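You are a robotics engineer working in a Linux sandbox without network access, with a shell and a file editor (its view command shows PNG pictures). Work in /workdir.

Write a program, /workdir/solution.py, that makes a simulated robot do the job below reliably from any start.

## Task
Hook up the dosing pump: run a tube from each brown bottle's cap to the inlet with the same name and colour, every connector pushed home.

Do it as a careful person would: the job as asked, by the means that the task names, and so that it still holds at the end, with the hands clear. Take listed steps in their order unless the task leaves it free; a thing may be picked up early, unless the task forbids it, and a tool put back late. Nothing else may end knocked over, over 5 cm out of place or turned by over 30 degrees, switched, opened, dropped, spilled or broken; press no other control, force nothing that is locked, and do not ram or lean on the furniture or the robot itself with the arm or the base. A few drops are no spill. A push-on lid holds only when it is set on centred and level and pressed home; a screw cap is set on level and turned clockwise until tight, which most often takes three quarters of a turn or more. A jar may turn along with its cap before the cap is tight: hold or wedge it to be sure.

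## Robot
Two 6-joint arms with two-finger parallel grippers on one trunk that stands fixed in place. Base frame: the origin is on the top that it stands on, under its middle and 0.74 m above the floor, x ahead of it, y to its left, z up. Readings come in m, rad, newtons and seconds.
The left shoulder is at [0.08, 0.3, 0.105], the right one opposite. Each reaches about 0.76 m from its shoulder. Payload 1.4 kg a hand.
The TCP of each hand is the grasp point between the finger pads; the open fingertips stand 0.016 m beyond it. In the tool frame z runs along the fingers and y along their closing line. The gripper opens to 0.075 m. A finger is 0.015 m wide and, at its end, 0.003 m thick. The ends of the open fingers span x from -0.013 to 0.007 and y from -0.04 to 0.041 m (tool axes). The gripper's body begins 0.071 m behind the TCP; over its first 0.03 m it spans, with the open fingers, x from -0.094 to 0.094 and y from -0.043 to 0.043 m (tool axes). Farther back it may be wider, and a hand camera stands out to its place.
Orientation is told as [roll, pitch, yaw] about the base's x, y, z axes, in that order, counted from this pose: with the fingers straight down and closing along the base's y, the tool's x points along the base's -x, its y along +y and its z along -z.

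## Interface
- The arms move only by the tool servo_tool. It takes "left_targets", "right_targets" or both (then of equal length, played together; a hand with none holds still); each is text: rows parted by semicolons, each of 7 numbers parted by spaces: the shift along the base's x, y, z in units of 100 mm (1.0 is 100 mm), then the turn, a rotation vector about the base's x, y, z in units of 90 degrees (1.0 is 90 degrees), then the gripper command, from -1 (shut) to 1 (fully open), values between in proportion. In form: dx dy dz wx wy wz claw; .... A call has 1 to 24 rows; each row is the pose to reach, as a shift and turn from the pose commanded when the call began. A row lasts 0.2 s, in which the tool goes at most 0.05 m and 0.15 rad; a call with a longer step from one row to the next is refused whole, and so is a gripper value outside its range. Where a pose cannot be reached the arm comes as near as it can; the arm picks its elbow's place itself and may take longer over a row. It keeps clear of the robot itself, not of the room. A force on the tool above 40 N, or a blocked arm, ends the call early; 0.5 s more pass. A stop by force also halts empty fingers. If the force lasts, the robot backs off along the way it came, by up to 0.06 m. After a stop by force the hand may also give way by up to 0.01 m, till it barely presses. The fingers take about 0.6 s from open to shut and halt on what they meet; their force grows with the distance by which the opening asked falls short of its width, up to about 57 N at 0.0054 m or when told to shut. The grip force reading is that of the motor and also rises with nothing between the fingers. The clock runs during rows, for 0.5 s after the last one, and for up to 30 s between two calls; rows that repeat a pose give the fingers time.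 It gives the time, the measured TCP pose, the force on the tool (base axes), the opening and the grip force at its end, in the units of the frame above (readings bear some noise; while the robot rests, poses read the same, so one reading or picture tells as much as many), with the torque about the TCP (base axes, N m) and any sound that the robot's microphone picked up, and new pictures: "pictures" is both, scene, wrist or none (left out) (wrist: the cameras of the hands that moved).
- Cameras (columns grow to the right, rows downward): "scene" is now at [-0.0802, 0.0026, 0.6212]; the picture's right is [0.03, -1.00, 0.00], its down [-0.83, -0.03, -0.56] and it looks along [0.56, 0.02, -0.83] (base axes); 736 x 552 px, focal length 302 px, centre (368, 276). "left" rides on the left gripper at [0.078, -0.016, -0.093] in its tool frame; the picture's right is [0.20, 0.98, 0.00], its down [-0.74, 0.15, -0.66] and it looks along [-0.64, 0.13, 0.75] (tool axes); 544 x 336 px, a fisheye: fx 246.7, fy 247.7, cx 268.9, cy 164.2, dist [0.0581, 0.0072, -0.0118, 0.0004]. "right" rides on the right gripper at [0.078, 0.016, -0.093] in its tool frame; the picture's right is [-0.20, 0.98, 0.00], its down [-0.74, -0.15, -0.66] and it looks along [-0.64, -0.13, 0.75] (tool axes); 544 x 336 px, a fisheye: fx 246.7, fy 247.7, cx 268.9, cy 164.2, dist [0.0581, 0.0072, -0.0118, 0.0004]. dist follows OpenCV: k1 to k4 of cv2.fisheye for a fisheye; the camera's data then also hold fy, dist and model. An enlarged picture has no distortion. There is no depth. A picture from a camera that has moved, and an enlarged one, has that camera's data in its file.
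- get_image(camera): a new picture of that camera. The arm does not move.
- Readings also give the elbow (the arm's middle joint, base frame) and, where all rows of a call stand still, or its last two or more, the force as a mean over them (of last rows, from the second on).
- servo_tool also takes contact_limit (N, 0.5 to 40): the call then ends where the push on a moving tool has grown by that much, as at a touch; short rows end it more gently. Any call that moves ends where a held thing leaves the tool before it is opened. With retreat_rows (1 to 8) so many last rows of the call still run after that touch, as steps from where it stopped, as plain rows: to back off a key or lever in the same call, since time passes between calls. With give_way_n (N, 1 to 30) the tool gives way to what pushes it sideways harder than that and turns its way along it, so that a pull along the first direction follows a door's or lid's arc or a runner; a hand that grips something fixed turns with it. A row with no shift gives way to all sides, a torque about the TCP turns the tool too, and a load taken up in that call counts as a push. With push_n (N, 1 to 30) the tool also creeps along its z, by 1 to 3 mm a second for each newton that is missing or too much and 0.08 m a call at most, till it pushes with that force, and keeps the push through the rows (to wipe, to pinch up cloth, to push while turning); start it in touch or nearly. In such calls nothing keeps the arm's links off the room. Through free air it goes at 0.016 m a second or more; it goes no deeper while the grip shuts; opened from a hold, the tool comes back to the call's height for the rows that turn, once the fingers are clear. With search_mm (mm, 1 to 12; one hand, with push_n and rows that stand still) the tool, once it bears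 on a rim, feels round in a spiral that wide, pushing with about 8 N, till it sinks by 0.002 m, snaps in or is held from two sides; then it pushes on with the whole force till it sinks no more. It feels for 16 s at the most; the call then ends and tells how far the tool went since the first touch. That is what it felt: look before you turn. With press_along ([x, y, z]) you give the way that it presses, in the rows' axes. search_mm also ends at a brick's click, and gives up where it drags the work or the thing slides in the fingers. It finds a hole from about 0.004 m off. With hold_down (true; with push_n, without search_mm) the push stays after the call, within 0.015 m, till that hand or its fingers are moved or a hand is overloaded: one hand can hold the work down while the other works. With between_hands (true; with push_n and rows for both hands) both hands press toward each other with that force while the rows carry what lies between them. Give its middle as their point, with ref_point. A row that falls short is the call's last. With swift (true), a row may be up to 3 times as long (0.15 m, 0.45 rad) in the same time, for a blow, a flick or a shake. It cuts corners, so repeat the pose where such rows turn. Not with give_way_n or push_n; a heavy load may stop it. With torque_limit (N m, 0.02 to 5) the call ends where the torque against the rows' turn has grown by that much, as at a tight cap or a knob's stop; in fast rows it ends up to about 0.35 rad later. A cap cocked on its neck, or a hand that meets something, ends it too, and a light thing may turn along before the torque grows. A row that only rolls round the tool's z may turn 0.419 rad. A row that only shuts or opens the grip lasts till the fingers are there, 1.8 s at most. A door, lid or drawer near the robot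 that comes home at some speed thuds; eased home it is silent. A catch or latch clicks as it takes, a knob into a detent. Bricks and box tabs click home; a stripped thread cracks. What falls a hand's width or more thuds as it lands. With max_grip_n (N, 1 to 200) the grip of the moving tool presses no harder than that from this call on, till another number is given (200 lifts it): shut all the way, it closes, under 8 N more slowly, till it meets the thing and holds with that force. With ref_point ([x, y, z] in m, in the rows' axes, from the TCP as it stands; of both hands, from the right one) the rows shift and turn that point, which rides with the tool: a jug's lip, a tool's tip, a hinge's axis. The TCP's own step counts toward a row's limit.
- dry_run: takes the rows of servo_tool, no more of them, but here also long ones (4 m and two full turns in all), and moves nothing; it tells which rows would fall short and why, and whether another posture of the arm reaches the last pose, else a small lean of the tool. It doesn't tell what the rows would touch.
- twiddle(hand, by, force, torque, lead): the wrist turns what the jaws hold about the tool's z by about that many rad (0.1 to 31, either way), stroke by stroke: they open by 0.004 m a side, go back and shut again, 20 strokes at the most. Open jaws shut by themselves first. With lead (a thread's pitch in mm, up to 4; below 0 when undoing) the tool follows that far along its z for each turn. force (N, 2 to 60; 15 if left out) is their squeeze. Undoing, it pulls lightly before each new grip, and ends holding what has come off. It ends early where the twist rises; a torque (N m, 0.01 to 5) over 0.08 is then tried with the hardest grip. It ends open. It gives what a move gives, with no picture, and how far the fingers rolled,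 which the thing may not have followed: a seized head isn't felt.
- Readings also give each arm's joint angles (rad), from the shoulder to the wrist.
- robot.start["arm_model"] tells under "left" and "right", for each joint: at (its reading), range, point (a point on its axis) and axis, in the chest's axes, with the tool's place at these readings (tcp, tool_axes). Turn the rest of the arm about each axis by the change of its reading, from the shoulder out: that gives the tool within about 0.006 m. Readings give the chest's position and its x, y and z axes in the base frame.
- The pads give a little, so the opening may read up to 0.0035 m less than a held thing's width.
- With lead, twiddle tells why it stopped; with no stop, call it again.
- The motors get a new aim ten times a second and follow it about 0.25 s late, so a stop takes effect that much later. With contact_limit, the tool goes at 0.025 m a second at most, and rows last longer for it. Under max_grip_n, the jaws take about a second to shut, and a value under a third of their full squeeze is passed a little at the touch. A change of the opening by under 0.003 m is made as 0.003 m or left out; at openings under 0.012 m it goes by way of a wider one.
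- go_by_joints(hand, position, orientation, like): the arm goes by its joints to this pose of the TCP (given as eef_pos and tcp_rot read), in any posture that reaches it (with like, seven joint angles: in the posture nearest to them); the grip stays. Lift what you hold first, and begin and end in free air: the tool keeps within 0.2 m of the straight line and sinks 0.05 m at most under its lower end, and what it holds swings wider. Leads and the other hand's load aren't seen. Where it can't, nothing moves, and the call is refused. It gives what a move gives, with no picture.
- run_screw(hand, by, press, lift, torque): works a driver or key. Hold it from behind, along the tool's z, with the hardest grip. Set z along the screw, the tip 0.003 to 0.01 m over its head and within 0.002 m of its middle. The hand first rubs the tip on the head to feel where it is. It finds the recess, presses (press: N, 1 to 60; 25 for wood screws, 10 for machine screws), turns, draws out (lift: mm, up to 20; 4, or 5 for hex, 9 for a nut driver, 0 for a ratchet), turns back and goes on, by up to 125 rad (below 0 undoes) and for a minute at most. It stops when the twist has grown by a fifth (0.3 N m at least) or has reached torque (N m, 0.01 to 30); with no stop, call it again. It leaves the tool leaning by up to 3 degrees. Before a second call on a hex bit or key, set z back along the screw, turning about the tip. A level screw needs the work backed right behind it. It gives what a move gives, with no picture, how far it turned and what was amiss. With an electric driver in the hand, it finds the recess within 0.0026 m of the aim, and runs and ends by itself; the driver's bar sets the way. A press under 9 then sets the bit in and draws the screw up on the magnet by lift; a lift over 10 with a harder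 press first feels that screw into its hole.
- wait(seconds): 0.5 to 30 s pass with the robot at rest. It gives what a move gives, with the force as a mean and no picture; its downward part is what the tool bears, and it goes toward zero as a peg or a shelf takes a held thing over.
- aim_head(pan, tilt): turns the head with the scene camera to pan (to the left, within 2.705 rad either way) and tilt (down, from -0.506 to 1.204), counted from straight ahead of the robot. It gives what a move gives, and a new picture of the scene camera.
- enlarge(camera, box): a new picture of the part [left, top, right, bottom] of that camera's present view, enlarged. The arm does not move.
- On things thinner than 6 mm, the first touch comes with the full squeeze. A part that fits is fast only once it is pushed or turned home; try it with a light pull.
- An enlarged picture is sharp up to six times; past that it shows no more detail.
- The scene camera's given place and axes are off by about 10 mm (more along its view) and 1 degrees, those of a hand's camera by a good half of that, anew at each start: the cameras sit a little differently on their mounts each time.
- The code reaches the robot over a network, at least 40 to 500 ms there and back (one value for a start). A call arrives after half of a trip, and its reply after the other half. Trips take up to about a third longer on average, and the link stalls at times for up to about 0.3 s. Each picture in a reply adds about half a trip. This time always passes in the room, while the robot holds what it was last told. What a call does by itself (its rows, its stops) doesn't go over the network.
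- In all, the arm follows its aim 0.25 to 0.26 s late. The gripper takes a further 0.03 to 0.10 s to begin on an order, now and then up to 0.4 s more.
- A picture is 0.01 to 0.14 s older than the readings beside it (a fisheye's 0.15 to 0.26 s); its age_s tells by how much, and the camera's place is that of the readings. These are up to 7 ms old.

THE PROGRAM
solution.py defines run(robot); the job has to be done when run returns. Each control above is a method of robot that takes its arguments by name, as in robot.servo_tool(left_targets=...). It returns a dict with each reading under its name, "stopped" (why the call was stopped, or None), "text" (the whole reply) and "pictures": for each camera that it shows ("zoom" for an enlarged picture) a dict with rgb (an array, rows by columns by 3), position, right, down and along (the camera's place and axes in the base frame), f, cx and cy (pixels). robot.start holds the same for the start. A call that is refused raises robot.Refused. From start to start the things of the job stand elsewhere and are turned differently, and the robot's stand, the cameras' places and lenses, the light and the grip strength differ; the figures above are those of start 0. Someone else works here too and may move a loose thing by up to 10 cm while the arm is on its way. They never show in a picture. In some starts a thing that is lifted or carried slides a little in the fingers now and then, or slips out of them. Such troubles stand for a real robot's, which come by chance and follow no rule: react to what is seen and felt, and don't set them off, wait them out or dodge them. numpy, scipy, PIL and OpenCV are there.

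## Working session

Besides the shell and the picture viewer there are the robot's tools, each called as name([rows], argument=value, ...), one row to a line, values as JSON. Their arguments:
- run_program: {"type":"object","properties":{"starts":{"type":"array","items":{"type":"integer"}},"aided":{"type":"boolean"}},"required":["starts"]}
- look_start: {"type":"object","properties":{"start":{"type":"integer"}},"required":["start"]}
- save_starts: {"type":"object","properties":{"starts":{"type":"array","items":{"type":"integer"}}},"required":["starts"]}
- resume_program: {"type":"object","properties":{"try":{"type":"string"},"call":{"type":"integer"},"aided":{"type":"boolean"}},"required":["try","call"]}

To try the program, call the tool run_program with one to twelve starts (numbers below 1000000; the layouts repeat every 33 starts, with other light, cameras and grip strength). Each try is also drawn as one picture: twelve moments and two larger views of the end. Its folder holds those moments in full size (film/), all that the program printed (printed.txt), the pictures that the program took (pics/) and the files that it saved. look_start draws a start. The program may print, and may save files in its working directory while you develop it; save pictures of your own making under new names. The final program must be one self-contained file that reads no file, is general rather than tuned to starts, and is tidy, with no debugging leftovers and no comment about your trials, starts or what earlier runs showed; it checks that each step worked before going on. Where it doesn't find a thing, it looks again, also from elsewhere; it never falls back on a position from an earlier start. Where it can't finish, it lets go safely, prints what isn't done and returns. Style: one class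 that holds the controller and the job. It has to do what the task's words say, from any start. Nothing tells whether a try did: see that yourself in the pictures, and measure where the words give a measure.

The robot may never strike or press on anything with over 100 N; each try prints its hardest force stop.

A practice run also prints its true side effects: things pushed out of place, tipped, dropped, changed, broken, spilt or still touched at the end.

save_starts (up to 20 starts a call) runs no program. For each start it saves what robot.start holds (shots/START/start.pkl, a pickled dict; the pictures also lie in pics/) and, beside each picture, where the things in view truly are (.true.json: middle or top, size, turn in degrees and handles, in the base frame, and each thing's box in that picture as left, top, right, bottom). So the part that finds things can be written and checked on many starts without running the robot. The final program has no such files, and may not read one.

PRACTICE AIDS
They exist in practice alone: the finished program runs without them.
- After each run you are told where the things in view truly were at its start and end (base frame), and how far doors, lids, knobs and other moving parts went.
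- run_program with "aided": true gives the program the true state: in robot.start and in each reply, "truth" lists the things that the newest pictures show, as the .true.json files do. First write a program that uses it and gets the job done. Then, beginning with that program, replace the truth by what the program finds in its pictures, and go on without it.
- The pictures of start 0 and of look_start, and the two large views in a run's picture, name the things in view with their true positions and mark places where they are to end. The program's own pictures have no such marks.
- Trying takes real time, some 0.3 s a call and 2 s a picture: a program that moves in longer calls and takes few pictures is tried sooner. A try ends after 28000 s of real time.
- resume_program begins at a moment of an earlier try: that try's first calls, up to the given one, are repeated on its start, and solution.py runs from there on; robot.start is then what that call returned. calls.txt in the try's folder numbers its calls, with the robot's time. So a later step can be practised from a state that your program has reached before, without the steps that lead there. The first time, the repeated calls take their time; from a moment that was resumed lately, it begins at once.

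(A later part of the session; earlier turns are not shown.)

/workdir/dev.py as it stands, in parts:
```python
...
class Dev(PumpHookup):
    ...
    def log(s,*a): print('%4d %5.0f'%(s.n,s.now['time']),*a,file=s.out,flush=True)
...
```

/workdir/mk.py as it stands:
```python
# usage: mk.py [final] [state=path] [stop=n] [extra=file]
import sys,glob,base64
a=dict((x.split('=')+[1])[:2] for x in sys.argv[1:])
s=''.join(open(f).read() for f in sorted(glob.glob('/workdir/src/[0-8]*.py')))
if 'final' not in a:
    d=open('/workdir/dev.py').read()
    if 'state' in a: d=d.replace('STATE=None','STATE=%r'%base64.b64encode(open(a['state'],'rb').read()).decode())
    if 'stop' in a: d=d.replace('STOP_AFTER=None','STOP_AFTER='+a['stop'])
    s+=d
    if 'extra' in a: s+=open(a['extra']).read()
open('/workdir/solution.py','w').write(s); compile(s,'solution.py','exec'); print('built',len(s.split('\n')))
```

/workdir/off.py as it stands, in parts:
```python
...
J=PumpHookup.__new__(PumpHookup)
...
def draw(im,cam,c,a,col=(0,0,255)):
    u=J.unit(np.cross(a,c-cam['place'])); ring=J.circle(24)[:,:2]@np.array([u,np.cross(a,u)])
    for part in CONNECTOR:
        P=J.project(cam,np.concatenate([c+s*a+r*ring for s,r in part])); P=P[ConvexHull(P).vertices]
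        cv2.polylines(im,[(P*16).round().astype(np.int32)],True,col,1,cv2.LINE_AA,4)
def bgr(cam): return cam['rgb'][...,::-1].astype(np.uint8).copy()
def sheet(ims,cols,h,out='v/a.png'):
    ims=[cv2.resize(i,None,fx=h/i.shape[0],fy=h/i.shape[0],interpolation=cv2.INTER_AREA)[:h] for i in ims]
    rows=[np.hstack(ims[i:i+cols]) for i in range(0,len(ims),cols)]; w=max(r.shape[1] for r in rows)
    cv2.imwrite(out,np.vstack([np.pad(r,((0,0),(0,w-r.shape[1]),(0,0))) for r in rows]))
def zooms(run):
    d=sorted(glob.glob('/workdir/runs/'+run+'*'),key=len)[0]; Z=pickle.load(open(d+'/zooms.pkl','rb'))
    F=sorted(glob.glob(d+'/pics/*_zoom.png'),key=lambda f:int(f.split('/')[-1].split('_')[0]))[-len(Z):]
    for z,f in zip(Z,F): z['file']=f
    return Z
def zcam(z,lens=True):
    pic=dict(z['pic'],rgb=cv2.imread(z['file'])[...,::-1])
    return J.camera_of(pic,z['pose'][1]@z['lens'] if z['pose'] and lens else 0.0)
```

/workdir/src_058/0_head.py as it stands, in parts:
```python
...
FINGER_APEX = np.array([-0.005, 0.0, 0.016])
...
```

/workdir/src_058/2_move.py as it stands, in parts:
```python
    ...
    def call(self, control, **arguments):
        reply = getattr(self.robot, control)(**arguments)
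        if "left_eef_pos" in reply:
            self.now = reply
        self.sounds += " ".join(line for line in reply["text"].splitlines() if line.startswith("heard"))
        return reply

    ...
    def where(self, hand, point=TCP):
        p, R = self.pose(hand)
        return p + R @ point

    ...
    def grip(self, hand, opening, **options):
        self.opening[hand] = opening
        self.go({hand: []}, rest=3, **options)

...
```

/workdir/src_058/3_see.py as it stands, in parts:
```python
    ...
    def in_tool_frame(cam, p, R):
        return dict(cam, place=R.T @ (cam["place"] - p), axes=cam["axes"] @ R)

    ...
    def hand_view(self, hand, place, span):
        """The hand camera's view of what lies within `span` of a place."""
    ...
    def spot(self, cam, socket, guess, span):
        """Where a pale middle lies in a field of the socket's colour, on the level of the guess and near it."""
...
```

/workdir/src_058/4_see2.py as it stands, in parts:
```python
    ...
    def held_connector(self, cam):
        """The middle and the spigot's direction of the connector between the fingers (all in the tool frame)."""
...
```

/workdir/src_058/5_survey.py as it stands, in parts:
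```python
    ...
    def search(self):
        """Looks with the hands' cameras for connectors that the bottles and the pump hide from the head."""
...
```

```bash
cd /workdir; cat > rk.py <<'E'
import sys,re,glob
for f in [x for r in sys.argv[1:] for x in sorted(glob.glob('runs/'+r+'/log.txt'))]:
    print('==',f.split('/')[1],end=''); on=False; last=''
    for l in open(f):
        m=re.search(r"inspect (\w+) True \('\(([^)]*)\)', ([-\d.]+).* w (\S+)",l)
        if m:
            v=m[2].split(); last='[%.0f,%.0f %.0f°]'%(float(v[0]),float(v[2]),float(m[3]))
            if on: print(' '+last,end=''); on=False
        elif ' inspect ' in l and on: print(' [?]',end='')
        elif ' swing ' in l and 'FORCE' not in l: w=l.split(); print('\n',w[0],w[3][0],last,'->',w[4],'y'+w[6].split('.')[0],end=':'); on=True; spot=[float(x) for x in re.search(r'\(([^)]*)\)',l)[1].split()]
        elif not on: pass
        elif 'rocked' in l:
            m=re.search(r'rocked (\S+) \(([^)]*)\) F \[([^]]*)\]',l); F=m[3].split(); print(' %s/%.0f'%(m[1],float(m[2].split()[2])),end='')
        elif 'bear_down' in l: print(' top%.0f%s'%(float(re.search(r'to \(([^)]*)\)',l)[1].split()[2])-12,'' if 'True' in l else '?'),end='')
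        elif 'felt' in l: v=re.search(r'to \(([^)]*)\)',l)[1].split(); print(' felt%s x%.0f z%.0f |'%(l.split()[3],float(v[0])-spot[0],float(v[2])),end='')
        elif 'lost' in l: print(' LOST',end=''); on=False
        elif 'not feel' in l: print(' NOEDGE',end=''); on=False
        elif 'TXT' in l and 'short' in l: print(' short',end='')
    print()
E
python3 rk.py '058_start3[356]' '058_start4[13]' 058_start51
```

```text
== 058_start33
 109 l [3,13 56°] -> 22 y304: top7 felt4 x-2 z2 | 56/2 55/2 53/2 50/2 37/0 17/-1 [-0,15 21°]
 131 r [4,13 59°] -> 17 y-218: top1 felt4 x1 z3 | 59/3 58/3 53/2 46/0 30/-2 13/-1 [0,15 18°]
 344 r [0,14 58°] -> 21 y-218: top-1 felt3 x3 z2 | 57/2 57/2 54/2 50/2 35/-1 18/-1 [-1,14 23°]
 366 l [6,14 62°] -> 13 y304: top8 felt4 x-3 z2 | 62/2 60/2 56/2 51/2 37/-0 19/-2 14/-1 [2,17 12°]
 516 l [4,12 57°] -> 19 y304: top7 felt4 x-2 z2 | 57/2 57/2 56/2 50/1 39/0 20/-1 [0,15 22°]
 539 r [2,13 58°] -> 13 y-218: top0 felt3 x1 z2 | 58/3 57/2 56/2 50/2 38/0 21/-1 9/0 [-2,15 13°]
 681 r [1,14 58°] -> 24 y-218: top-0? felt3 x2 z2 | 58/2 57/2 56/2 52/1 42/1 21/-1 [-2,15 25°]
 702 l [5,13 57°] -> 8 y304: top7 felt4 x-2 z2 | 57/2 56/2 55/2 53/2 43/1 21/-2 5/1 [-1,16 7°]
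== 058_start35
 128 l [2,14 59°] -> 21 y306: top6 felt4 x-1 z2 | 59/2 58/2 56/2 48/1 22/-2 [0,14 26°]
 150 r [3,15 59°] -> 17 y-217: top-1 felt3 x4 z3 | 59/3 59/2 56/2 49/1 26/-2 13/-1 [-0,17 14°]
 292 r [4,17 59°] -> 22 y-217: top-0 felt3 x4 z2 | 59/2 58/2 52/1 31/-2 21/-1 [1,19 24°]
 313 l [9,14 58°] -> 10 y306: top8 felt4 x-3 z2 | 58/2 55/2 52/2 45/1 23/-2 13/-0 7/1 [3,18 6°]
 457 l [6,13 64°] -> 19 y306: top9 felt5 x-4 z2 | 64/2 62/2 58/1 51/0 29/-3 14/-1 [2,16 11°]
 480 r [0,14 58°] -> 12 y-217: top0? felt3 x4 z1 | 58/1 56/2 52/2 46/1 24/-2 10/-1 [-3,16 14°]
 635 r [3,15 59°] -> 25 y-217: top1? felt3 x4 z2 | 59/2 58/2 56/2 52/2 41/0 19/-2 [0,17 23°]
 656 l [4,13 63°] -> 7 y306: top1? felt5 x-5 z2 | 62/2 57/1 50/-0 41/0 28/0 19/1 5/2 [?] [?] [6,14 64°]
 721 l [6,14 64°] -> 7 y306: top8 felt5 x-4 z2 | 64/2 63/2 59/1 43/-1 23/-2 7/-0 [1,16 -0°]
== 058_start36
 113 l [2,14 60°] -> 22 y309: top-4? felt4 x2 z2 | 60/2 57/1 52/2 49/1 20/-2 [1,14 23°]
 133 r [2,14 58°] -> 17 y-215: top2? felt3 x2 z2 | 58/2 57/2 55/2 50/2 44/0 16/-2 [1,14 24°]
 150 r [1,14 24°] -> 17 y-215: top3 felt4 x-2 z3 | 24/3 23/3 21/2 19/3 [-0,15 19°]
 286 r [0,14 57°] -> 22 y-215: top-0 felt3 x3 z1 | 57/1 56/2 56/2 53/2 46/2 24/-1 16/-1 [-1,14 20°]
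 309 l [3,14 60°] -> 10 y309: top-0? NOEDGE
 365 l [5,14 60°] -> 10 y309: top-4? felt4 x2 z2 | 60/2 58/2 52/1 36/-0 20/-1 7/-0 [-0,16 11°]
 503 l [2,14 59°] -> 19 y309: top-2? felt3 x2 z2 | 59/2 52/1 44/-0 32/-1 13/-1 [2,14 59°]
 519 l [2,14 59°] -> 19 y309: top-5? felt3 x3 z2 | 59/2 58/2 55/2 52/2 35/-0 17/-1 [0,14 20°]
 539 r [2,14 58°] -> 12 y-215: top0 felt3 x2 z2 | 58/2 57/3 55/2 51/2 47/1 22/-2 11/-0 [-1,14 16°]
 707 r [5,12 58°] -> 25 y-215: top1 felt4 x-0 z2 | 58/2 57/2 55/2 51/2 38/0 22/-1 [1,14 28°]
 730 l [5,14 60°] -> 7 y309: top-1? felt3 x1 z2 | 61/2 58/2 57/2 42/-1 26/-2 4/0 [6,14 60°]
 747 l [6,14 60°] -> 7 y309: top-4 felt4 x1 z1 | 60/1 59/2 56/1 43/1 27/-0 13/-0 -4/1 [?] [?] [2,14 59°]
 806 l [2,14 59°] -> 7 y309: top-3? felt3 x3 z2 | 59/2 57/2 55/2 52/2 39/2 26/0 1/-1 [?] [?] [4,13 62°]
 866 l [4,13 62°] -> 7 y309: top-4? felt4 x0 z2 | 63/2 61/2 59/2 45/-1 22/-2 -0/-0 [?] [?] [2,15 54°]
 934 l [2,15 54°] -> 7 y309: top-6 felt3 x3 z3 | 54/3 53/2 50/1 42/1 24/-0 12/0 1/2 [?] [?] [3,13 55°]
 993 l [3,13 55°] -> 7 y309: top-1? NOEDGE
 1051 l [4,14 52°] -> 7 y309: top-6 felt4 x2 z3 | 52/3 51/3 48/2 39/1 24/-2 4/1 [-2,15 3°]
== 058_start41
 110 l [4,14 58°] -> 22 y309: top1? NOEDGE
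 172 l [4,14 60°] -> 22 y309: top-2? felt4 x2 z2 | 59/1 57/2 53/2 42/1 19/-2 [0,16 21°]
 193 r [6,12 63°] -> 18 y-198: top4 felt5 x-3 z2 | 62/2 61/2 54/1 48/1 23/-2 15/-2 [1,15 12°]
 365 r [1,16 58°] -> 22 y-198: top1 felt4 x-1 z2 | 57/2 54/1 50/1 28/-1 19/-1 [-3,15 20°]
 387 l [4,14 58°] -> 13 y309: top-1? felt11 x-17 z2 | 58/2 51/0 37/-2 21/-2 1/-0 [4,13 72°]
 411 l [4,13 72°] -> 13 y309: top-2 felt4 x0 z2 | 72/2 70/2 66/1 59/-0 31/-4 16/-2 6/1 [-2,16 6°]
 549 l [3,14 58°] -> 19 y309: top-4? felt3 x4 z2 | 58/2 57/2 55/2 49/1 21/-2 [0,15 24°]
 568 r [4,12 62°] -> 14 y-198: top3 felt5 x-3 z2 | 62/2 62/2 58/1 51/0 25/-3 8/-1 [-2,14 5°]
 712 r [2,12 59°] -> 25 y-198: top2 felt4 x-1 z2 | 59/2 58/2 55/2 44/0 31/-1 19/-1 [-1,14 23°]
 735 l [5,14 60°] -> 9 y309: top-3? felt3 x1 z2 | 59/2 58/2 57/2 54/1 39/-0 18/-2 -4/2 [?] [?] [5,13 53°]
 796 l [5,13 53°] -> 9 y309: top-4 felt4 x2 z2 | 53/2 51/2 45/1 27/0 17/-0 4/1 [-1,17 6°]
== 058_start43
 105 l [2,14 60°] -> 22 y305: top-0 felt4 x1 z2 | 61/2 57/2 38/-1 21/-1 [0,16 23°]
 126 r [4,14 58°] -> 19 y-201: top3 felt4 x0 z3 | 58/3 57/3 56/2 48/1 26/-2 13/-1 [1,16 16°]
 273 r [1,14 57°] -> 22 y-201: top2 felt4 x2 z2 | 57/2 56/2 51/2 44/0 24/-1 [-1,15 27°]
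 295 l [0,14 59°] -> 16 y305: top4? NOEDGE
 353 l [1,14 60°] -> 16 y305: top-0? felt3 x3 z2 | 61/3 59/2 56/2 42/0 27/-0 18/0 [-2,15 23°]
 370 l [-2,15 23°] -> 16 y305: top-0 felt3 x2 z3 | 23/3 22/3 20/3 15/2 [-3,15 15°]
 523 l [2,14 60°] -> 20 y305: top1? felt4 x2 z1 | 60/1 55/1 46/2 30/-1 12/-1 [-2,16 17°]
 544 r [0,14 57°] -> 17 y-201: top3 felt3 x2 z2 | 57/2 55/2 51/2 39/1 20/-1 14/-0 [-2,15 20°]
 696 r [3,11 57°] -> 25 y-201: top3 felt4 x0 z3 | 57/3 57/4 55/3 52/2 41/-1 25/-1 [0,15 35°]
 715 r [0,15 35°] -> 25 y-201: top4 felt4 x-1 z2 | 35/2 32/2 20/1 [-1,15 22°]
 735 l [7,14 57°] -> 15 y305: top4? felt4 x0 z2 | 57/2 55/2 43/1 24/-1 10/-2 [2,18 10°]
== 058_start51
 109 l [0,14 58°] -> 21 y316: top-4 felt3 x5 z2 | 58/2 57/2 56/2 48/1 26/-2 13/-2 [-2,15 20°]
 130 r [2,13 65°] -> 18 y-207: top5 felt4 x-2 z2 | 65/2 65/2 61/2 56/1 44/-1 21/-2 14/-2 [-2,15 10°]
 275 r [-0,15 58°] -> 22 y-207: top4 felt4 x-1 z2 | 57/2 53/2 47/1 26/-2 21/-2 [-4,16 22°]
 297 l [4,11 58°] -> 10 y316: top2? felt16 x-39 z2 | 57/1 50/-0 32/-2 15/-2 -5/1 [3,12 58°]
 326 l [3,12 58°] -> 10 y316: top-2 felt3 x3 z2 | 58/2 57/2 54/2 51/2 46/1 23/-2 8/-0 [-2,15 16°]
 344 l [-2,15 16°] -> 10 y316: top-2 felt4 x2 z2 | 16/2 15/2 8/2 [-2,15 8°]
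 503 l [-1,13 57°] -> 18 y316: top-2? felt3 x6 z2 | 57/2 53/2 40/1 29/-0 9/1 [0,12 57°]
 519 l [0,12 57°] -> 18 y316: top-4 felt3 x4 z3 | 57/3 57/2 56/2 55/2 51/2 41/1 20/-2 [-2,14 28°]
 537 l [-2,14 28°] -> 18 y316: top-3 felt4 x2 z2 | 28/2 27/2 24/2 13/2 [-4,15 12°]
 557 r [4,13 59°] -> 13 y-207: top4 felt4 x-0 z1 | 59/1 58/1 55/1 50/0 36/-1 16/-1 8/1 [-1,16 12°]
 704 r [2,14 64°] -> 25 y-207: top4 felt4 x-0 z1 | 64/1 62/1 60/1 33/-3 16/-2 [-3,16 21°]
 726 l [1,13 58°] -> 7 y316: top-3? felt3 x5 z1 | 58/2 57/1 54/2 47/2 21/-2 8/-1 [-3,15 13°]
```

```bash
cd /workdir; cat zv.py; sed -n 29,61p src/4_see2.py; grep -h "poor held" runs/058_start*/log.txt | cut -c1-200
```

```text
# zv.py run cols height sel...: sheet of zooms by call number (a-b ranges) or by caller name, with fits drawn
from off import *
import sys
Z=zooms(sys.argv[1]); ims=[]
def hit(z,s):
    if s[0].isdigit():
        a=[int(x) for x in s.split('-')]; return a[0]<=z['n']<=a[-1]
    return z['caller']==[s]
for z in Z:
    if not any(hit(z,s) for s in sys.argv[4:]): continue
    cam=zcam(z); im=bgr(cam)
    if z['caller']==['inspect']:
        cam=J.in_tool_frame(cam,*z['pose']); r=J.held_connector(cam)
        if r: draw(im,cam,r['middle'],r['axis']); print(z['n'],(r['middle']*1e3).round(1),np.degrees(np.arctan2(r['axis'][0],r['axis'][2])).round(1),round(r['fit'],2))
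    cv2.putText(im,'%d %s'%(z['n'],z['h']),(5,30),0,1,(0,0,255),2); ims.append(im)
sheet(ims,int(sys.argv[2]),int(sys.argv[3]))
    def held_connector(self, cam):
        """The middle and the spigot's direction of the connector between the fingers (all in the tool frame)."""
        grip = self.project(cam, np.array([0.003, 0.0, 0.013]))
        blobs = [blob for blob in self.blue_blobs(cam, 100, shadows=False)
                 if len(blob["edge"]) and np.linalg.norm(blob["edge"] - grip, axis=1).min() < 0.08 * cam["f"]]
        if not blobs:
            return None
        edge = np.concatenate([blob["edge"] for blob in blobs])
        rays = self.rays(cam, edge)
        at_tips = cam["place"] + rays * (FINGER_CORNER[2] - cam["place"][2]) / rays[:, 2:]
        behind_finger = (at_tips[:, 1] * np.sign(cam["place"][1]) > 0.0025) & (at_tips[:, 0] < FINGER_CORNER[0] + 0.001)
        edge = edge[(np.abs(at_tips[:, 1]) < 0.011) & (at_tips[:, 0] > -0.003) & ~behind_finger]
        if len(edge) < 30:
            return None

        def inliers(gap, grain):
            return (1 / (1 + (gap / grain) ** 2)).sum()

        fits = []
        for angle in (0.0, 0.2, 0.4, 0.7, 1.0):
            axis = np.array([np.sin(angle), 0.0, np.cos(angle)])
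            starts = (np.array([x, y, 0.0145]) for x in np.arange(-0.009, 0.009, 0.0007) for y in (-0.001, 0, 0.001))
            middle = max(starts, key=lambda c: inliers(self.outline_gap(cam, c, axis, edge), 5e-4))
            fits.append(self.fit_connector(cam, edge, middle, axis,
                                           lambda c, a: [c[1] / 0.002, a[1] / 0.02, (c[2] - 0.0145) / 0.001],
                                           (4e-4, 2e-4, 1e-4)))
        middle, axis, gap = max(fits, key=lambda fit: inliers(fit[2], 1.5e-4))
        close = np.abs(gap) < 0.0002
        to_tip = np.linalg.norm(edge - self.project(cam, middle + SPIGOT_TIP * axis), axis=1) / cam["f"]
        if (close & (to_tip < 0.02)).sum() < 6:
            return None
        return {"middle": middle, "axis": axis, "fit": close.sum() / (np.abs(gap) < 0.0015).sum()}

 677  1016   poor held fit None
 679  1019   poor held fit None
 766  1107   poor held fit None
 768  1109   poor held fit {'middle': array([ 0.0011, -0.0024,  0.0146]), 'axis': array([-0.0587,  0.019 ,  0.9981]), 'fit': np.float64(0.4594594594594595)}
 823  1211   poor held fit None
 825  1213   poor held fit None
 884  1319   poor held fit None
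 886  1322   poor held fit None
 952  1451   poor held fit None
 954  1453   poor held fit None
 489   932   poor held fit {'middle': array([ 0.0039, -0.0019,  0.0147]), 'axis': array([ 0.9242, -0.0016, -0.3818]), 'fit': np.float64(0.379746835443038)}
 499   730   poor held fit None
 527   771   poor held fit None
 753  1357   poor held fit {'middle': array([ 0.0001, -0.0036,  0.0148]), 'axis': array([-0.1094,  0.0234,  0.9937]), 'fit': np.float64(0.4943820224719101)}
 759  1427   poor held fit None
 750  1173   poor held fit None
```

```bash
cd /workdir; cat off.py | head -40; cat > insp.py <<'E'
# insp.py cols height run:n ...  sheet of inspect pictures with fits
from off import *
import sys
ims=[]
for a in sys.argv[3:]:
    r,ns=a.split(':'); Z=zooms(r)
    for z in Z:
        if str(z['n']) not in ns.split(','): continue
        cam=zcam(z); im=bgr(cam); cam=J.in_tool_frame(cam,*z['pose']); f=J.held_connector(cam)
        if f: draw(im,cam,f['middle'],f['axis']); print(r,z['n'],(f['middle']*1e3).round(1),np.degrees(np.arctan2(f['axis'][0],f['axis'][2])).round(1),round(f['fit'],2))
        cv2.putText(im,'%s %d %s'%(r[9:],z['n'],z['h']),(5,30),0,1,(0,0,255),2); ims.append(im)
sheet(ims,int(sys.argv[1]),int(sys.argv[2]))
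E
python3 insp.py 5 300 058_start35:677 058_start36:766,823,884,952 058_start41:753,467 058_start38:489 058_start40:499,527 058_start43:759 058_start51:750
```

```text
import pickle,glob,cv2,numpy as np,time
np.set_printoptions(precision=4,suppress=True,linewidth=170)
G={}
exec(''.join(open(f).read() for f in sorted(glob.glob('/workdir/src/[0-8]*.py'))),G); globals().update(G)
J=PumpHookup.__new__(PumpHookup)
def load(f):
    L=pickle.load(open(f,'rb'))
    for e in L:
        e['pic']['rgb']=cv2.imdecode(e['pic']['png'],1); e['cam']=J.camera_of(e['pic'])
        e['C']=[(np.array(t['centre']),t['yaw'],t['tilt']) for t in (e['truth'] or []) if t['name']=='tube connector']
    return L
def draw(im,cam,c,a,col=(0,0,255)):
    u=J.unit(np.cross(a,c-cam['place'])); ring=J.circle(24)[:,:2]@np.array([u,np.cross(a,u)])
    for part in CONNECTOR:
        P=J.project(cam,np.concatenate([c+s*a+r*ring for s,r in part])); P=P[ConvexHull(P).vertices]
        cv2.polylines(im,[(P*16).round().astype(np.int32)],True,col,1,cv2.LINE_AA,4)
def bgr(cam): return cam['rgb'][...,::-1].astype(np.uint8).copy()
def sheet(ims,cols,h,out='v/a.png'):
    ims=[cv2.resize(i,None,fx=h/i.shape[0],fy=h/i.shape[0],interpolation=cv2.INTER_AREA)[:h] for i in ims]
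    rows=[np.hstack(ims[i:i+cols]) for i in range(0,len(ims),cols)]; w=max(r.shape[1] for r in rows)
    cv2.imwrite(out,np.vstack([np.pad(r,((0,0),(0,w-r.shape[1]),(0,0))) for r in rows]))
def zooms(run):
    d=sorted(glob.glob('/workdir/runs/'+run+'*'),key=len)[0]; Z=pickle.load(open(d+'/zooms.pkl','rb'))
    F=sorted(glob.glob(d+'/pics/*_zoom.png'),key=lambda f:int(f.split('/')[-1].split('_')[0]))[-len(Z):]
    for z,f in zip(Z,F): z['file']=f
    return Z
def zcam(z,lens=True):
    pic=dict(z['pic'],rgb=cv2.imread(z['file'])[...,::-1])
    return J.camera_of(pic,z['pose'][1]@z['lens'] if z['pose'] and lens else 0.0)
058_start41 467 [-1.2 -1.8 15.2] 3.6 0.54
058_start41 753 [ 0.1 -3.6 14.8] -6.3 0.49
058_start38 489 [ 3.9 -1.9 14.7] 112.4 0.38
```

View /workdir/v/a.png

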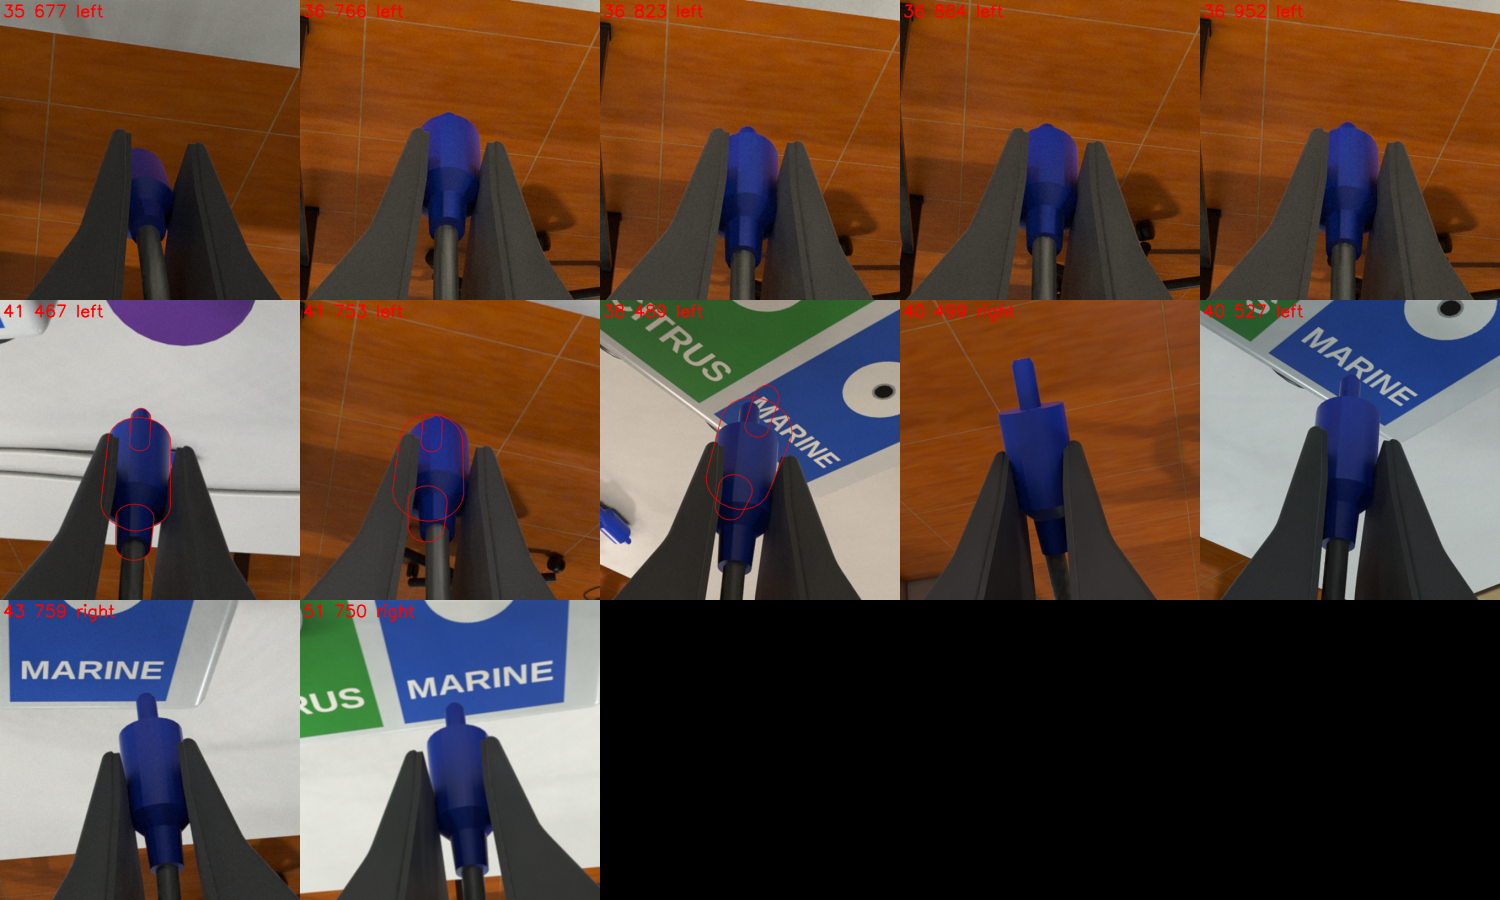

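```bash
cd /workdir; awk '$1>=55 && $1<=112' runs/058_start40/log.txt | cut -c1-260 | grep -v rocked; ls runs/058_start40/film; python3 - <<'E'
from off import *
Z=zooms('058_start40'); ims=[]
for z in Z:
    if z['n']<105 and z['n']>4 and (z['h']=='scene' or z['n']>60) and z['caller'] in (['survey'],['pick'],['inspect']):
        im=cv2.imread(z['file']); cv2.putText(im,'%d %s'%(z['n'],z['h']),(5,30),0,1,(0,0,255),2); ims.append(im)
print(len(ims)); sheet(ims,4,330)
E
```

```text
  59    88     felt 10 from (494.6 -218.3 1.6) to (452.4 -224.4 2.0) level -7.9 F [ 1.4  0.2 -0.7]
  60    90 edge right 0.2709 bias (5.8 -20.1 0.1) lens (-2.1 1.7 8.9)
  62    94 pairs [('(174.4 -103.5 104.0)', '(191.9 -15.2 78.0)', 26), ('(171.3 223.0 104.0)', '(191.7 33.5 78.0)', -93), ('(175.2 -182.2 104.0)', '(191.8 83.1 78.0)', 122), ('(170.5 302.5 104.0)', '(191.0 132.9 78.0)', -135)]
  62    94 --- step 0
  63    94   pump (0.0 0.0) (0.0 0.0) []
  65    94 survey (317.2 332.2)79/0.9 (330.9 203.7)76/1.0 (361.3 256.1)83/1.0 (412.3 356.3)84/0.9 (235.5 -271.6)-89/1.0 (286.2 -154.3)-92/1.0 (330.1 -232.2)-91/1.0 (375.3 -132.5)-94/1.0
  65    94 pick right (235.5 -271.6 5.9) True score 0.0180 open 0.026 roll 0.00
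  77   112   closing; apex off (-0.6 -0.1 5.5) z 4.2 F [0.9 0.8 1.6]
  79   115   -> True w 0.0103
  79   115 --- step 1
  86   140 lay_out right (382.9 120.0)
  87   140 survey (317.2 332.2)78/0.9 (361.3 256.0)83/1.0 *(386.5 109.8)80/1.0 (412.3 355.9)85/0.9 (286.2 -154.3)-92/1.0 (330.1 -232.2)-91/1.0 (375.3 -132.5)-94/1.0
  87   140 pick left (386.5 109.8 5.9) True score 0.0220 open 0.020 roll 0.00
  99   157   closing; apex off (-1.5 0.6 -0.2) z 7.5 F [-0.5  1.1 -0.2]
 101   160   -> True w 0.0108
 104   165   span 0.417 [0.2 0.  0.2] [ 0.   0.3 -0.4]
 105   166 share True
 105   166 --- step 2
 108   173   inspect left True ('(2.8 -1.1 13.9)', 58.6, 1.6, 0.89) w 0.0106
 108   173 swing left 22 (453.5 314.3 -0.4)
 111   178    TXT heard: thud, thud
 112   179     bear_down True from (-0.2 0.8 27.2) to (1.0 -0.4 16.3) F [-0.4  1.9  0.6]
00_0s.png
01_35s.png
02_72s.png
03_107s.png
04_154s.png
05_217s.png
06_333s.png
07_464s.png
08_603s.png
09_707s.png
10_826s.png
11_917s.png
11
```

View /workdir/v/a.png

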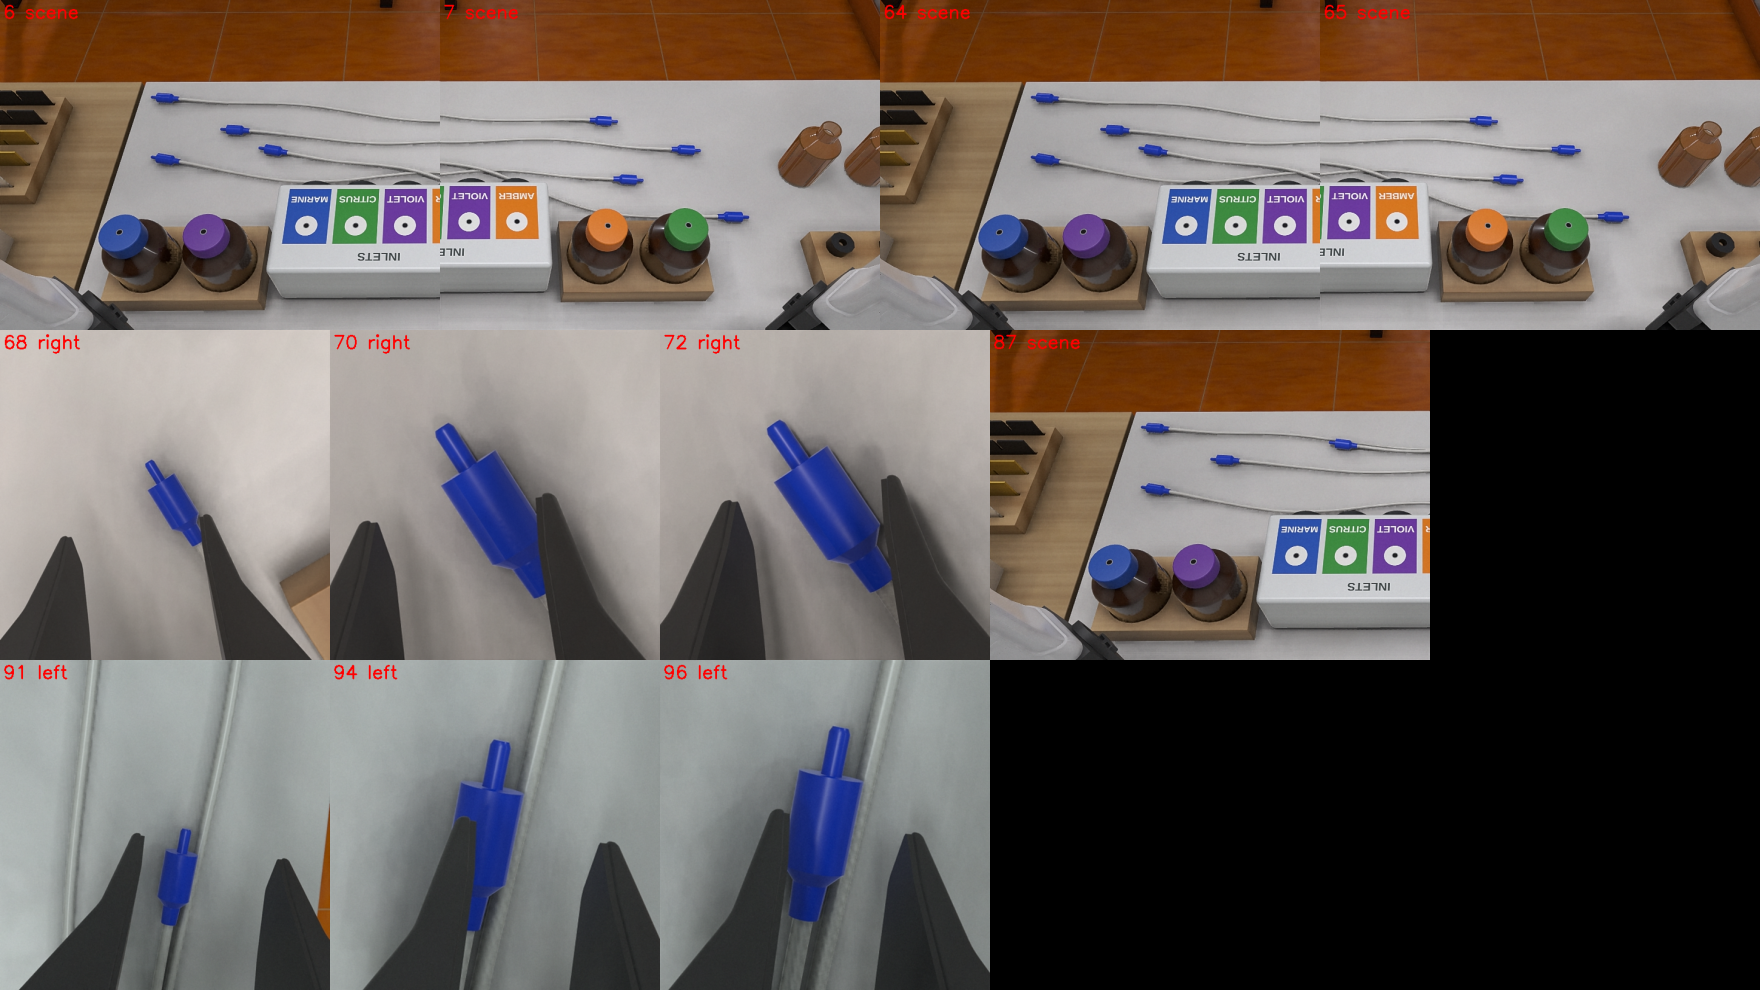

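```bash
cd /workdir; python3 - <<'E'
from off import *
Z=zooms('058_start40'); ims=[]
for z in Z:
    if 100<z['n']<135:
        im=cv2.imread(z['file']); cv2.putText(im,'%d %s'%(z['n'],z['h']),(5,30),0,1,(0,0,255),2); ims.append(im)
        print(z['n'],[(t['name'][:9],t['centre']) for t in z['truth'] or [] if 'tube' in t['name']])
sheet(ims[:2],4,450)
E
sed -n 82,163p src/3_see.py
```

```text
108 [('feed tube', [0.465, 0.327, -0.015]), ('tube conn', [0.554, 0.282, -0.16]), ('tube conn', [0.375, 0.447, 0.006]), ('feed tube', [0.48, 0.206, 0.097]), ('tube conn', [0.365, 0.077, 0.146]), ('tube conn', [0.478, 0.312, 0.039]), ('feed tube', [0.349, -0.002, 0.003]), ('tube conn', [0.33, -0.248, 0.006]), ('tube conn', [0.365, 0.245, 0.006]), ('feed tube', [0.298, 0.078, 0.003]), ('tube conn', [0.286, -0.168, 0.006]), ('tube conn', [0.322, 0.322, 0.006])]
127 [('feed tube', [0.405, 0.393, -0.734]), ('tube conn', [0.374, 0.513, -0.734]), ('tube conn', [0.398, 0.52, -0.733]), ('feed tube', [0.471, 0.216, 0.107]), ('tube conn', [0.364, 0.077, 0.146]), ('tube conn', [0.458, 0.314, 0.027]), ('feed tube', [0.349, -0.002, 0.003]), ('tube conn', [0.33, -0.248, 0.006]), ('tube conn', [0.365, 0.245, 0.006]), ('feed tube', [0.298, 0.078, 0.003]), ('tube conn', [0.286, -0.168, 0.006]), ('tube conn', [0.322, 0.322, 0.006])]
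131 [('feed tube', [0.405, 0.393, -0.734]), ('tube conn', [0.374, 0.513, -0.734]), ('tube conn', [0.398, 0.52, -0.733]), ('feed tube', [0.476, -0.104, 0.123]), ('tube conn', [0.469, -0.221, 0.047]), ('tube conn', [0.364, 0.018, 0.141]), ('feed tube', [0.349, -0.002, 0.003]), ('tube conn', [0.33, -0.248, 0.006]), ('tube conn', [0.365, 0.245, 0.006]), ('feed tube', [0.298, 0.078, 0.003]), ('tube conn', [0.286, -0.168, 0.006]), ('tube conn', [0.322, 0.322, 0.006])]
    def blue_blobs(self, cam, least, shadows):
        """The outlines of the connector-blue patches; next to shadows only the blueness tells the edge."""
        rgb = cv2.GaussianBlur(cam["rgb"], (0, 0), 0.8)
        rgb = rgb / self.cast(rgb)
        blue = rgb[..., 2] - rgb[..., :2].max(-1)
        mask = ((blue > 0.3 * (rgb[..., 2] + 20)) & (rgb[..., 0] < rgb[..., 1] + 0.25 * blue + 4)).astype(np.uint8)
        mask = cv2.morphologyEx(mask, cv2.MORPH_CLOSE, np.ones((3, 3), np.uint8))
        blobs = []
        for contour in cv2.findContours(mask, cv2.RETR_EXTERNAL, cv2.CHAIN_APPROX_NONE)[0]:
            if cv2.contourArea(contour) < least:
                continue
            points = contour[:, 0].astype(float)
            along = np.roll(points, -3, 0) - np.roll(points, 3, 0)
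            normals = np.c_[-along[:, 1], along[:, 0]] / (np.linalg.norm(along, axis=1)[:, None] + 1e-9)
            inside = ((points > 1) & (points < np.array(mask.shape[::-1]) - 2)).all(1)
            every = max(1, len(points) // 400)
            edge = self.sharpen(blue[..., None] if shadows else rgb, points[inside][::every], normals[inside][::every])
            blobs.append({"edge": edge, "moments": cv2.moments(contour), "cut": not inside.all()})
        return blobs

    def cast(self, rgb):
        """The colour cast, from the bright and nearly grey parts."""
        pixels = rgb[::4, ::4].reshape(-1, 3)
        grey = pixels[(np.abs(self.chroma(pixels)) < 0.25) & (pixels.min(1) > 90) & (pixels.max(1) < 252)]
        if len(grey) < 100:
            return np.ones(3, np.float32)
        colour = np.median(grey, 0)
        return colour / colour.mean()

    def outline_gap(self, cam, middle, axis, pixels):
        """How far (m) each pixel lies outside the silhouette of a connector in this pose."""
        u = self.unit(np.cross(axis, middle - cam["place"]))
        ring = self.circle(24)[:, :2] @ np.array([u, np.cross(axis, u)])
        gaps = []
        for part in CONNECTOR:
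            points = np.concatenate([middle + s * axis + r * ring for s, r in part])
            sides = ConvexHull(self.project(cam, points)).equations
            gaps.append((pixels @ sides[:, :2].T + sides[:, 2]).max(1))
        return np.min(gaps, 0) * np.linalg.norm(middle - cam["place"]) / cam["f"]

    def fit_connector(self, cam, edge, middle, axis, prior, grains):
        """Fits a connector to edge pixels, from coarse to fine; returns its pose and the gaps."""
        for grain in grains:
            u = self.unit(np.cross(axis, middle - cam["place"]))
            across = np.array([u, np.cross(axis, u)])

            def pose(x):
                return middle + x[:3] * 1e-3, self.unit(axis + x[3:] @ across * 0.05)

            def misfit(x):
                gap = self.outline_gap(cam, *pose(x), edge) / grain
                return np.r_[gap * np.sqrt(60 / len(edge) / (1 + gap**2 / 4)), prior(*pose(x))]

            middle, axis = pose(least_squares(misfit, np.zeros(5), diff_step=None, max_nfev=15).x)
        return middle, axis, self.outline_gap(cam, middle, axis, edge)

    def lying_connectors(self, cam, level, slack):
        """All connectors that lie about level at a height that is known within `slack`."""
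        found = []
        size = cam["f"] / np.linalg.norm(self.on_level(cam, cam["centre"], level) - cam["place"])
        for blob in self.blue_blobs(cam, 70e-6 * size**2, shadows=True):
            if blob["cut"]:
                continue
            m = blob["moments"]
            pixel = np.array([m["m10"], m["m01"]]) / m["m00"]
            if self.rays(cam, pixel)[2] > -0.3:
                continue
            flat = self.on_level(cam, blob["edge"], level)
            middle = self.on_level(cam, pixel, level)
            axis = np.linalg.svd(flat - middle, full_matrices=False)[2][0]
            if not 0.02 < np.ptp(flat @ axis) < 0.056:
                continue
            grain = max(0.00025, 0.5 / size)
            fits = [self.fit_connector(cam, blob["edge"], middle, sign * axis,
                                       lambda c, a: [(c[2] - level) / slack, a[2] / 0.04], (3 * grain, grain))
                    for sign in (1, -1)]
            middle, axis, gap = min(fits, key=lambda fit: np.log1p((fit[2] / grain) ** 2).mean())
            found.append({"middle": middle, "axis": axis, "fit": (np.abs(gap) < 2 * grain).mean()})
        return found

    # ---------------------------------------------------------------- seeing sockets
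```

View /workdir/v/a.png

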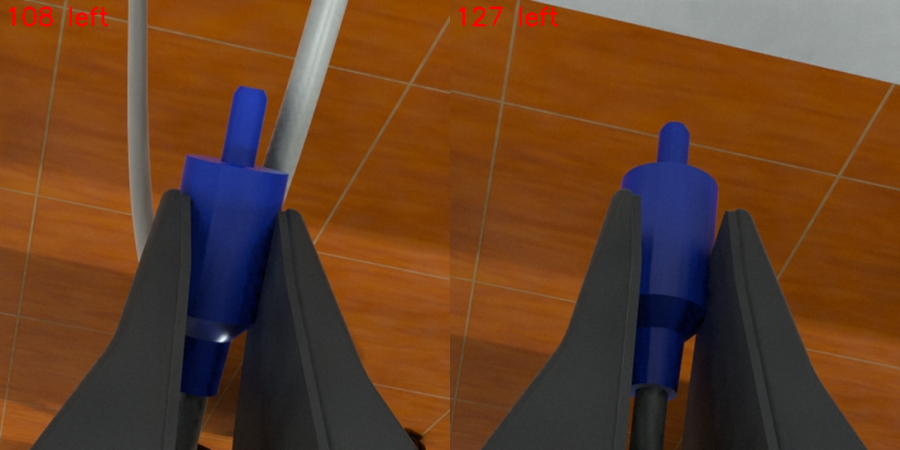

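```bash
cd /workdir; cat > x4.py <<'E'
def _run(s):
    h='left'
    def look(tag):
        r=s.call('get_image',camera='scene'); s.log(tag,s.now[h+'_width'],[t['centre'] for t in r['truth'] if t['name']=='tube connector'])
        s.hand_view(h,s.where(h,FINGER_APEX),0.03)
    look('start')
    s.grip(h,0.0,max_grip_n=1)
    look('loose')
    s.call('wait',seconds=1.5)
    look('later')
    s.grip(h,0.0,max_grip_n=200)
    look('tight')
Dev.run=_run
E
python3 mk.py state=runs/058_start40/state_105.pkl extra=x4.py
```

```text
built 1466
```

resume_program(try="058_start40", call=105, aided=true)

```text
start 40: the program ran to its end; ended at 172 s after 11 calls; force stops 0; side effects: feed tube a is still touched; feed tube b is still touched; picture: runs/059_start40/film.png
truly, at the start (base frame, m): feed tube middle [0.396, 0.099, 0.003]; tube connector middle [0.376, -0.147, 0.006], turned -5.0 degrees; tube connector middle [0.417, 0.345, 0.006], turned 175.0 degrees; feed tube middle [0.278, -0.046, 0.004]; tube connector middle [0.234, -0.287, 0.006], turned -2.0 degrees; tube connector middle [0.334, 0.193, 0.006], turned 168.0 degrees; feed tube middle [0.348, -0.001, 0.003]; tube connector middle [0.33, -0.248, 0.006], turned -4.0 degrees; tube connector middle [0.365, 0.245, 0.006], turned 176.0 degrees; feed tube middle [0.299, 0.078, 0.003]; tube connector middle [0.286, -0.168, 0.006], turned -4.0 degrees; tube connector middle [0.322, 0.322, 0.006], turned 169.0 degrees; catch bottle middle [0.3, -0.383, 0.046], turned 90.0 degrees; catch bottle middle [0.3, -0.467, 0.046], turned 90.0 degrees; marine feed bottle middle [0.175, 0.295, 0.055], turned 90.0 degrees; black divider middle [0.395, 0.525, 0.03], turned 90.0 degrees
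truly, at the end (base frame, m): feed tube middle [0.343, 0.193, 0.003]; tube connector middle [0.383, -0.034, 0.006], turned 28.0 degrees; tube connector middle [0.414, 0.42, 0.006], turned 149.0 degrees; feed tube middle [0.338, 0.013, 0.097]; tube connector middle [0.345, -0.17, 0.156], turned 0.0 degrees; tube connector middle [0.349, 0.198, 0.159], turned -170.0 degrees; feed tube middle [0.349, -0.002, 0.003]; tube connector middle [0.33, -0.248, 0.006], turned -4.0 degrees; tube connector middle [0.365, 0.245, 0.006], turned 176.0 degrees; feed tube middle [0.298, 0.078, 0.003]; tube connector middle [0.286, -0.168, 0.006], turned -4.0 degrees; tube connector middle [0.322, 0.322, 0.006], turned 169.0 degrees; citrus feed bottle middle [0.175, -0.195, 0.055], turned 90.0 degrees; amber feed bottle middle [0.175, -0.115, 0.055], turned 90.0 degrees; violet feed bottle middle [0.175, 0.215, 0.055], turned 90.0 degrees; marine feed bottle middle [0.175, 0.295, 0.055], turned 90.0 degrees
```

```bash
cd /workdir; cut -c1-260 runs/059_start40/log.txt; python3 - <<'E'
from off import *
Z=zooms('059_start40'); sheet([cv2.imread(z['file']) for z in Z],4,300)
E
```

```text
 106   166 start 0.0108 [[0.38, 0.003, 0.013], [0.403, 0.389, 0.009], [0.345, -0.17, 0.156], [0.349, 0.193, 0.157], [0.33, -0.248, 0.006], [0.365, 0.245, 0.006], [0.286, -0.168, 0.006], [0.322, 0.322, 0.006]]
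 109   167 loose 0.0117 [[0.385, -0.033, 0.007], [0.416, 0.418, 0.006], [0.345, -0.17, 0.156], [0.348, 0.199, 0.159], [0.33, -0.248, 0.006], [0.365, 0.245, 0.006], [0.286, -0.168, 0.006], [0.322, 0.322, 0.006]]
 112   170 later 0.0117 [[0.383, -0.034, 0.006], [0.414, 0.42, 0.006], [0.345, -0.17, 0.156], [0.349, 0.198, 0.159], [0.33, -0.248, 0.006], [0.365, 0.245, 0.006], [0.286, -0.168, 0.006], [0.322, 0.322, 0.006]]
 115   172 tight 0.0103 [[0.383, -0.034, 0.006], [0.414, 0.42, 0.006], [0.345, -0.17, 0.156], [0.349, 0.198, 0.159], [0.33, -0.248, 0.006], [0.365, 0.245, 0.006], [0.286, -0.168, 0.006], [0.322, 0.322, 0.006]]
```

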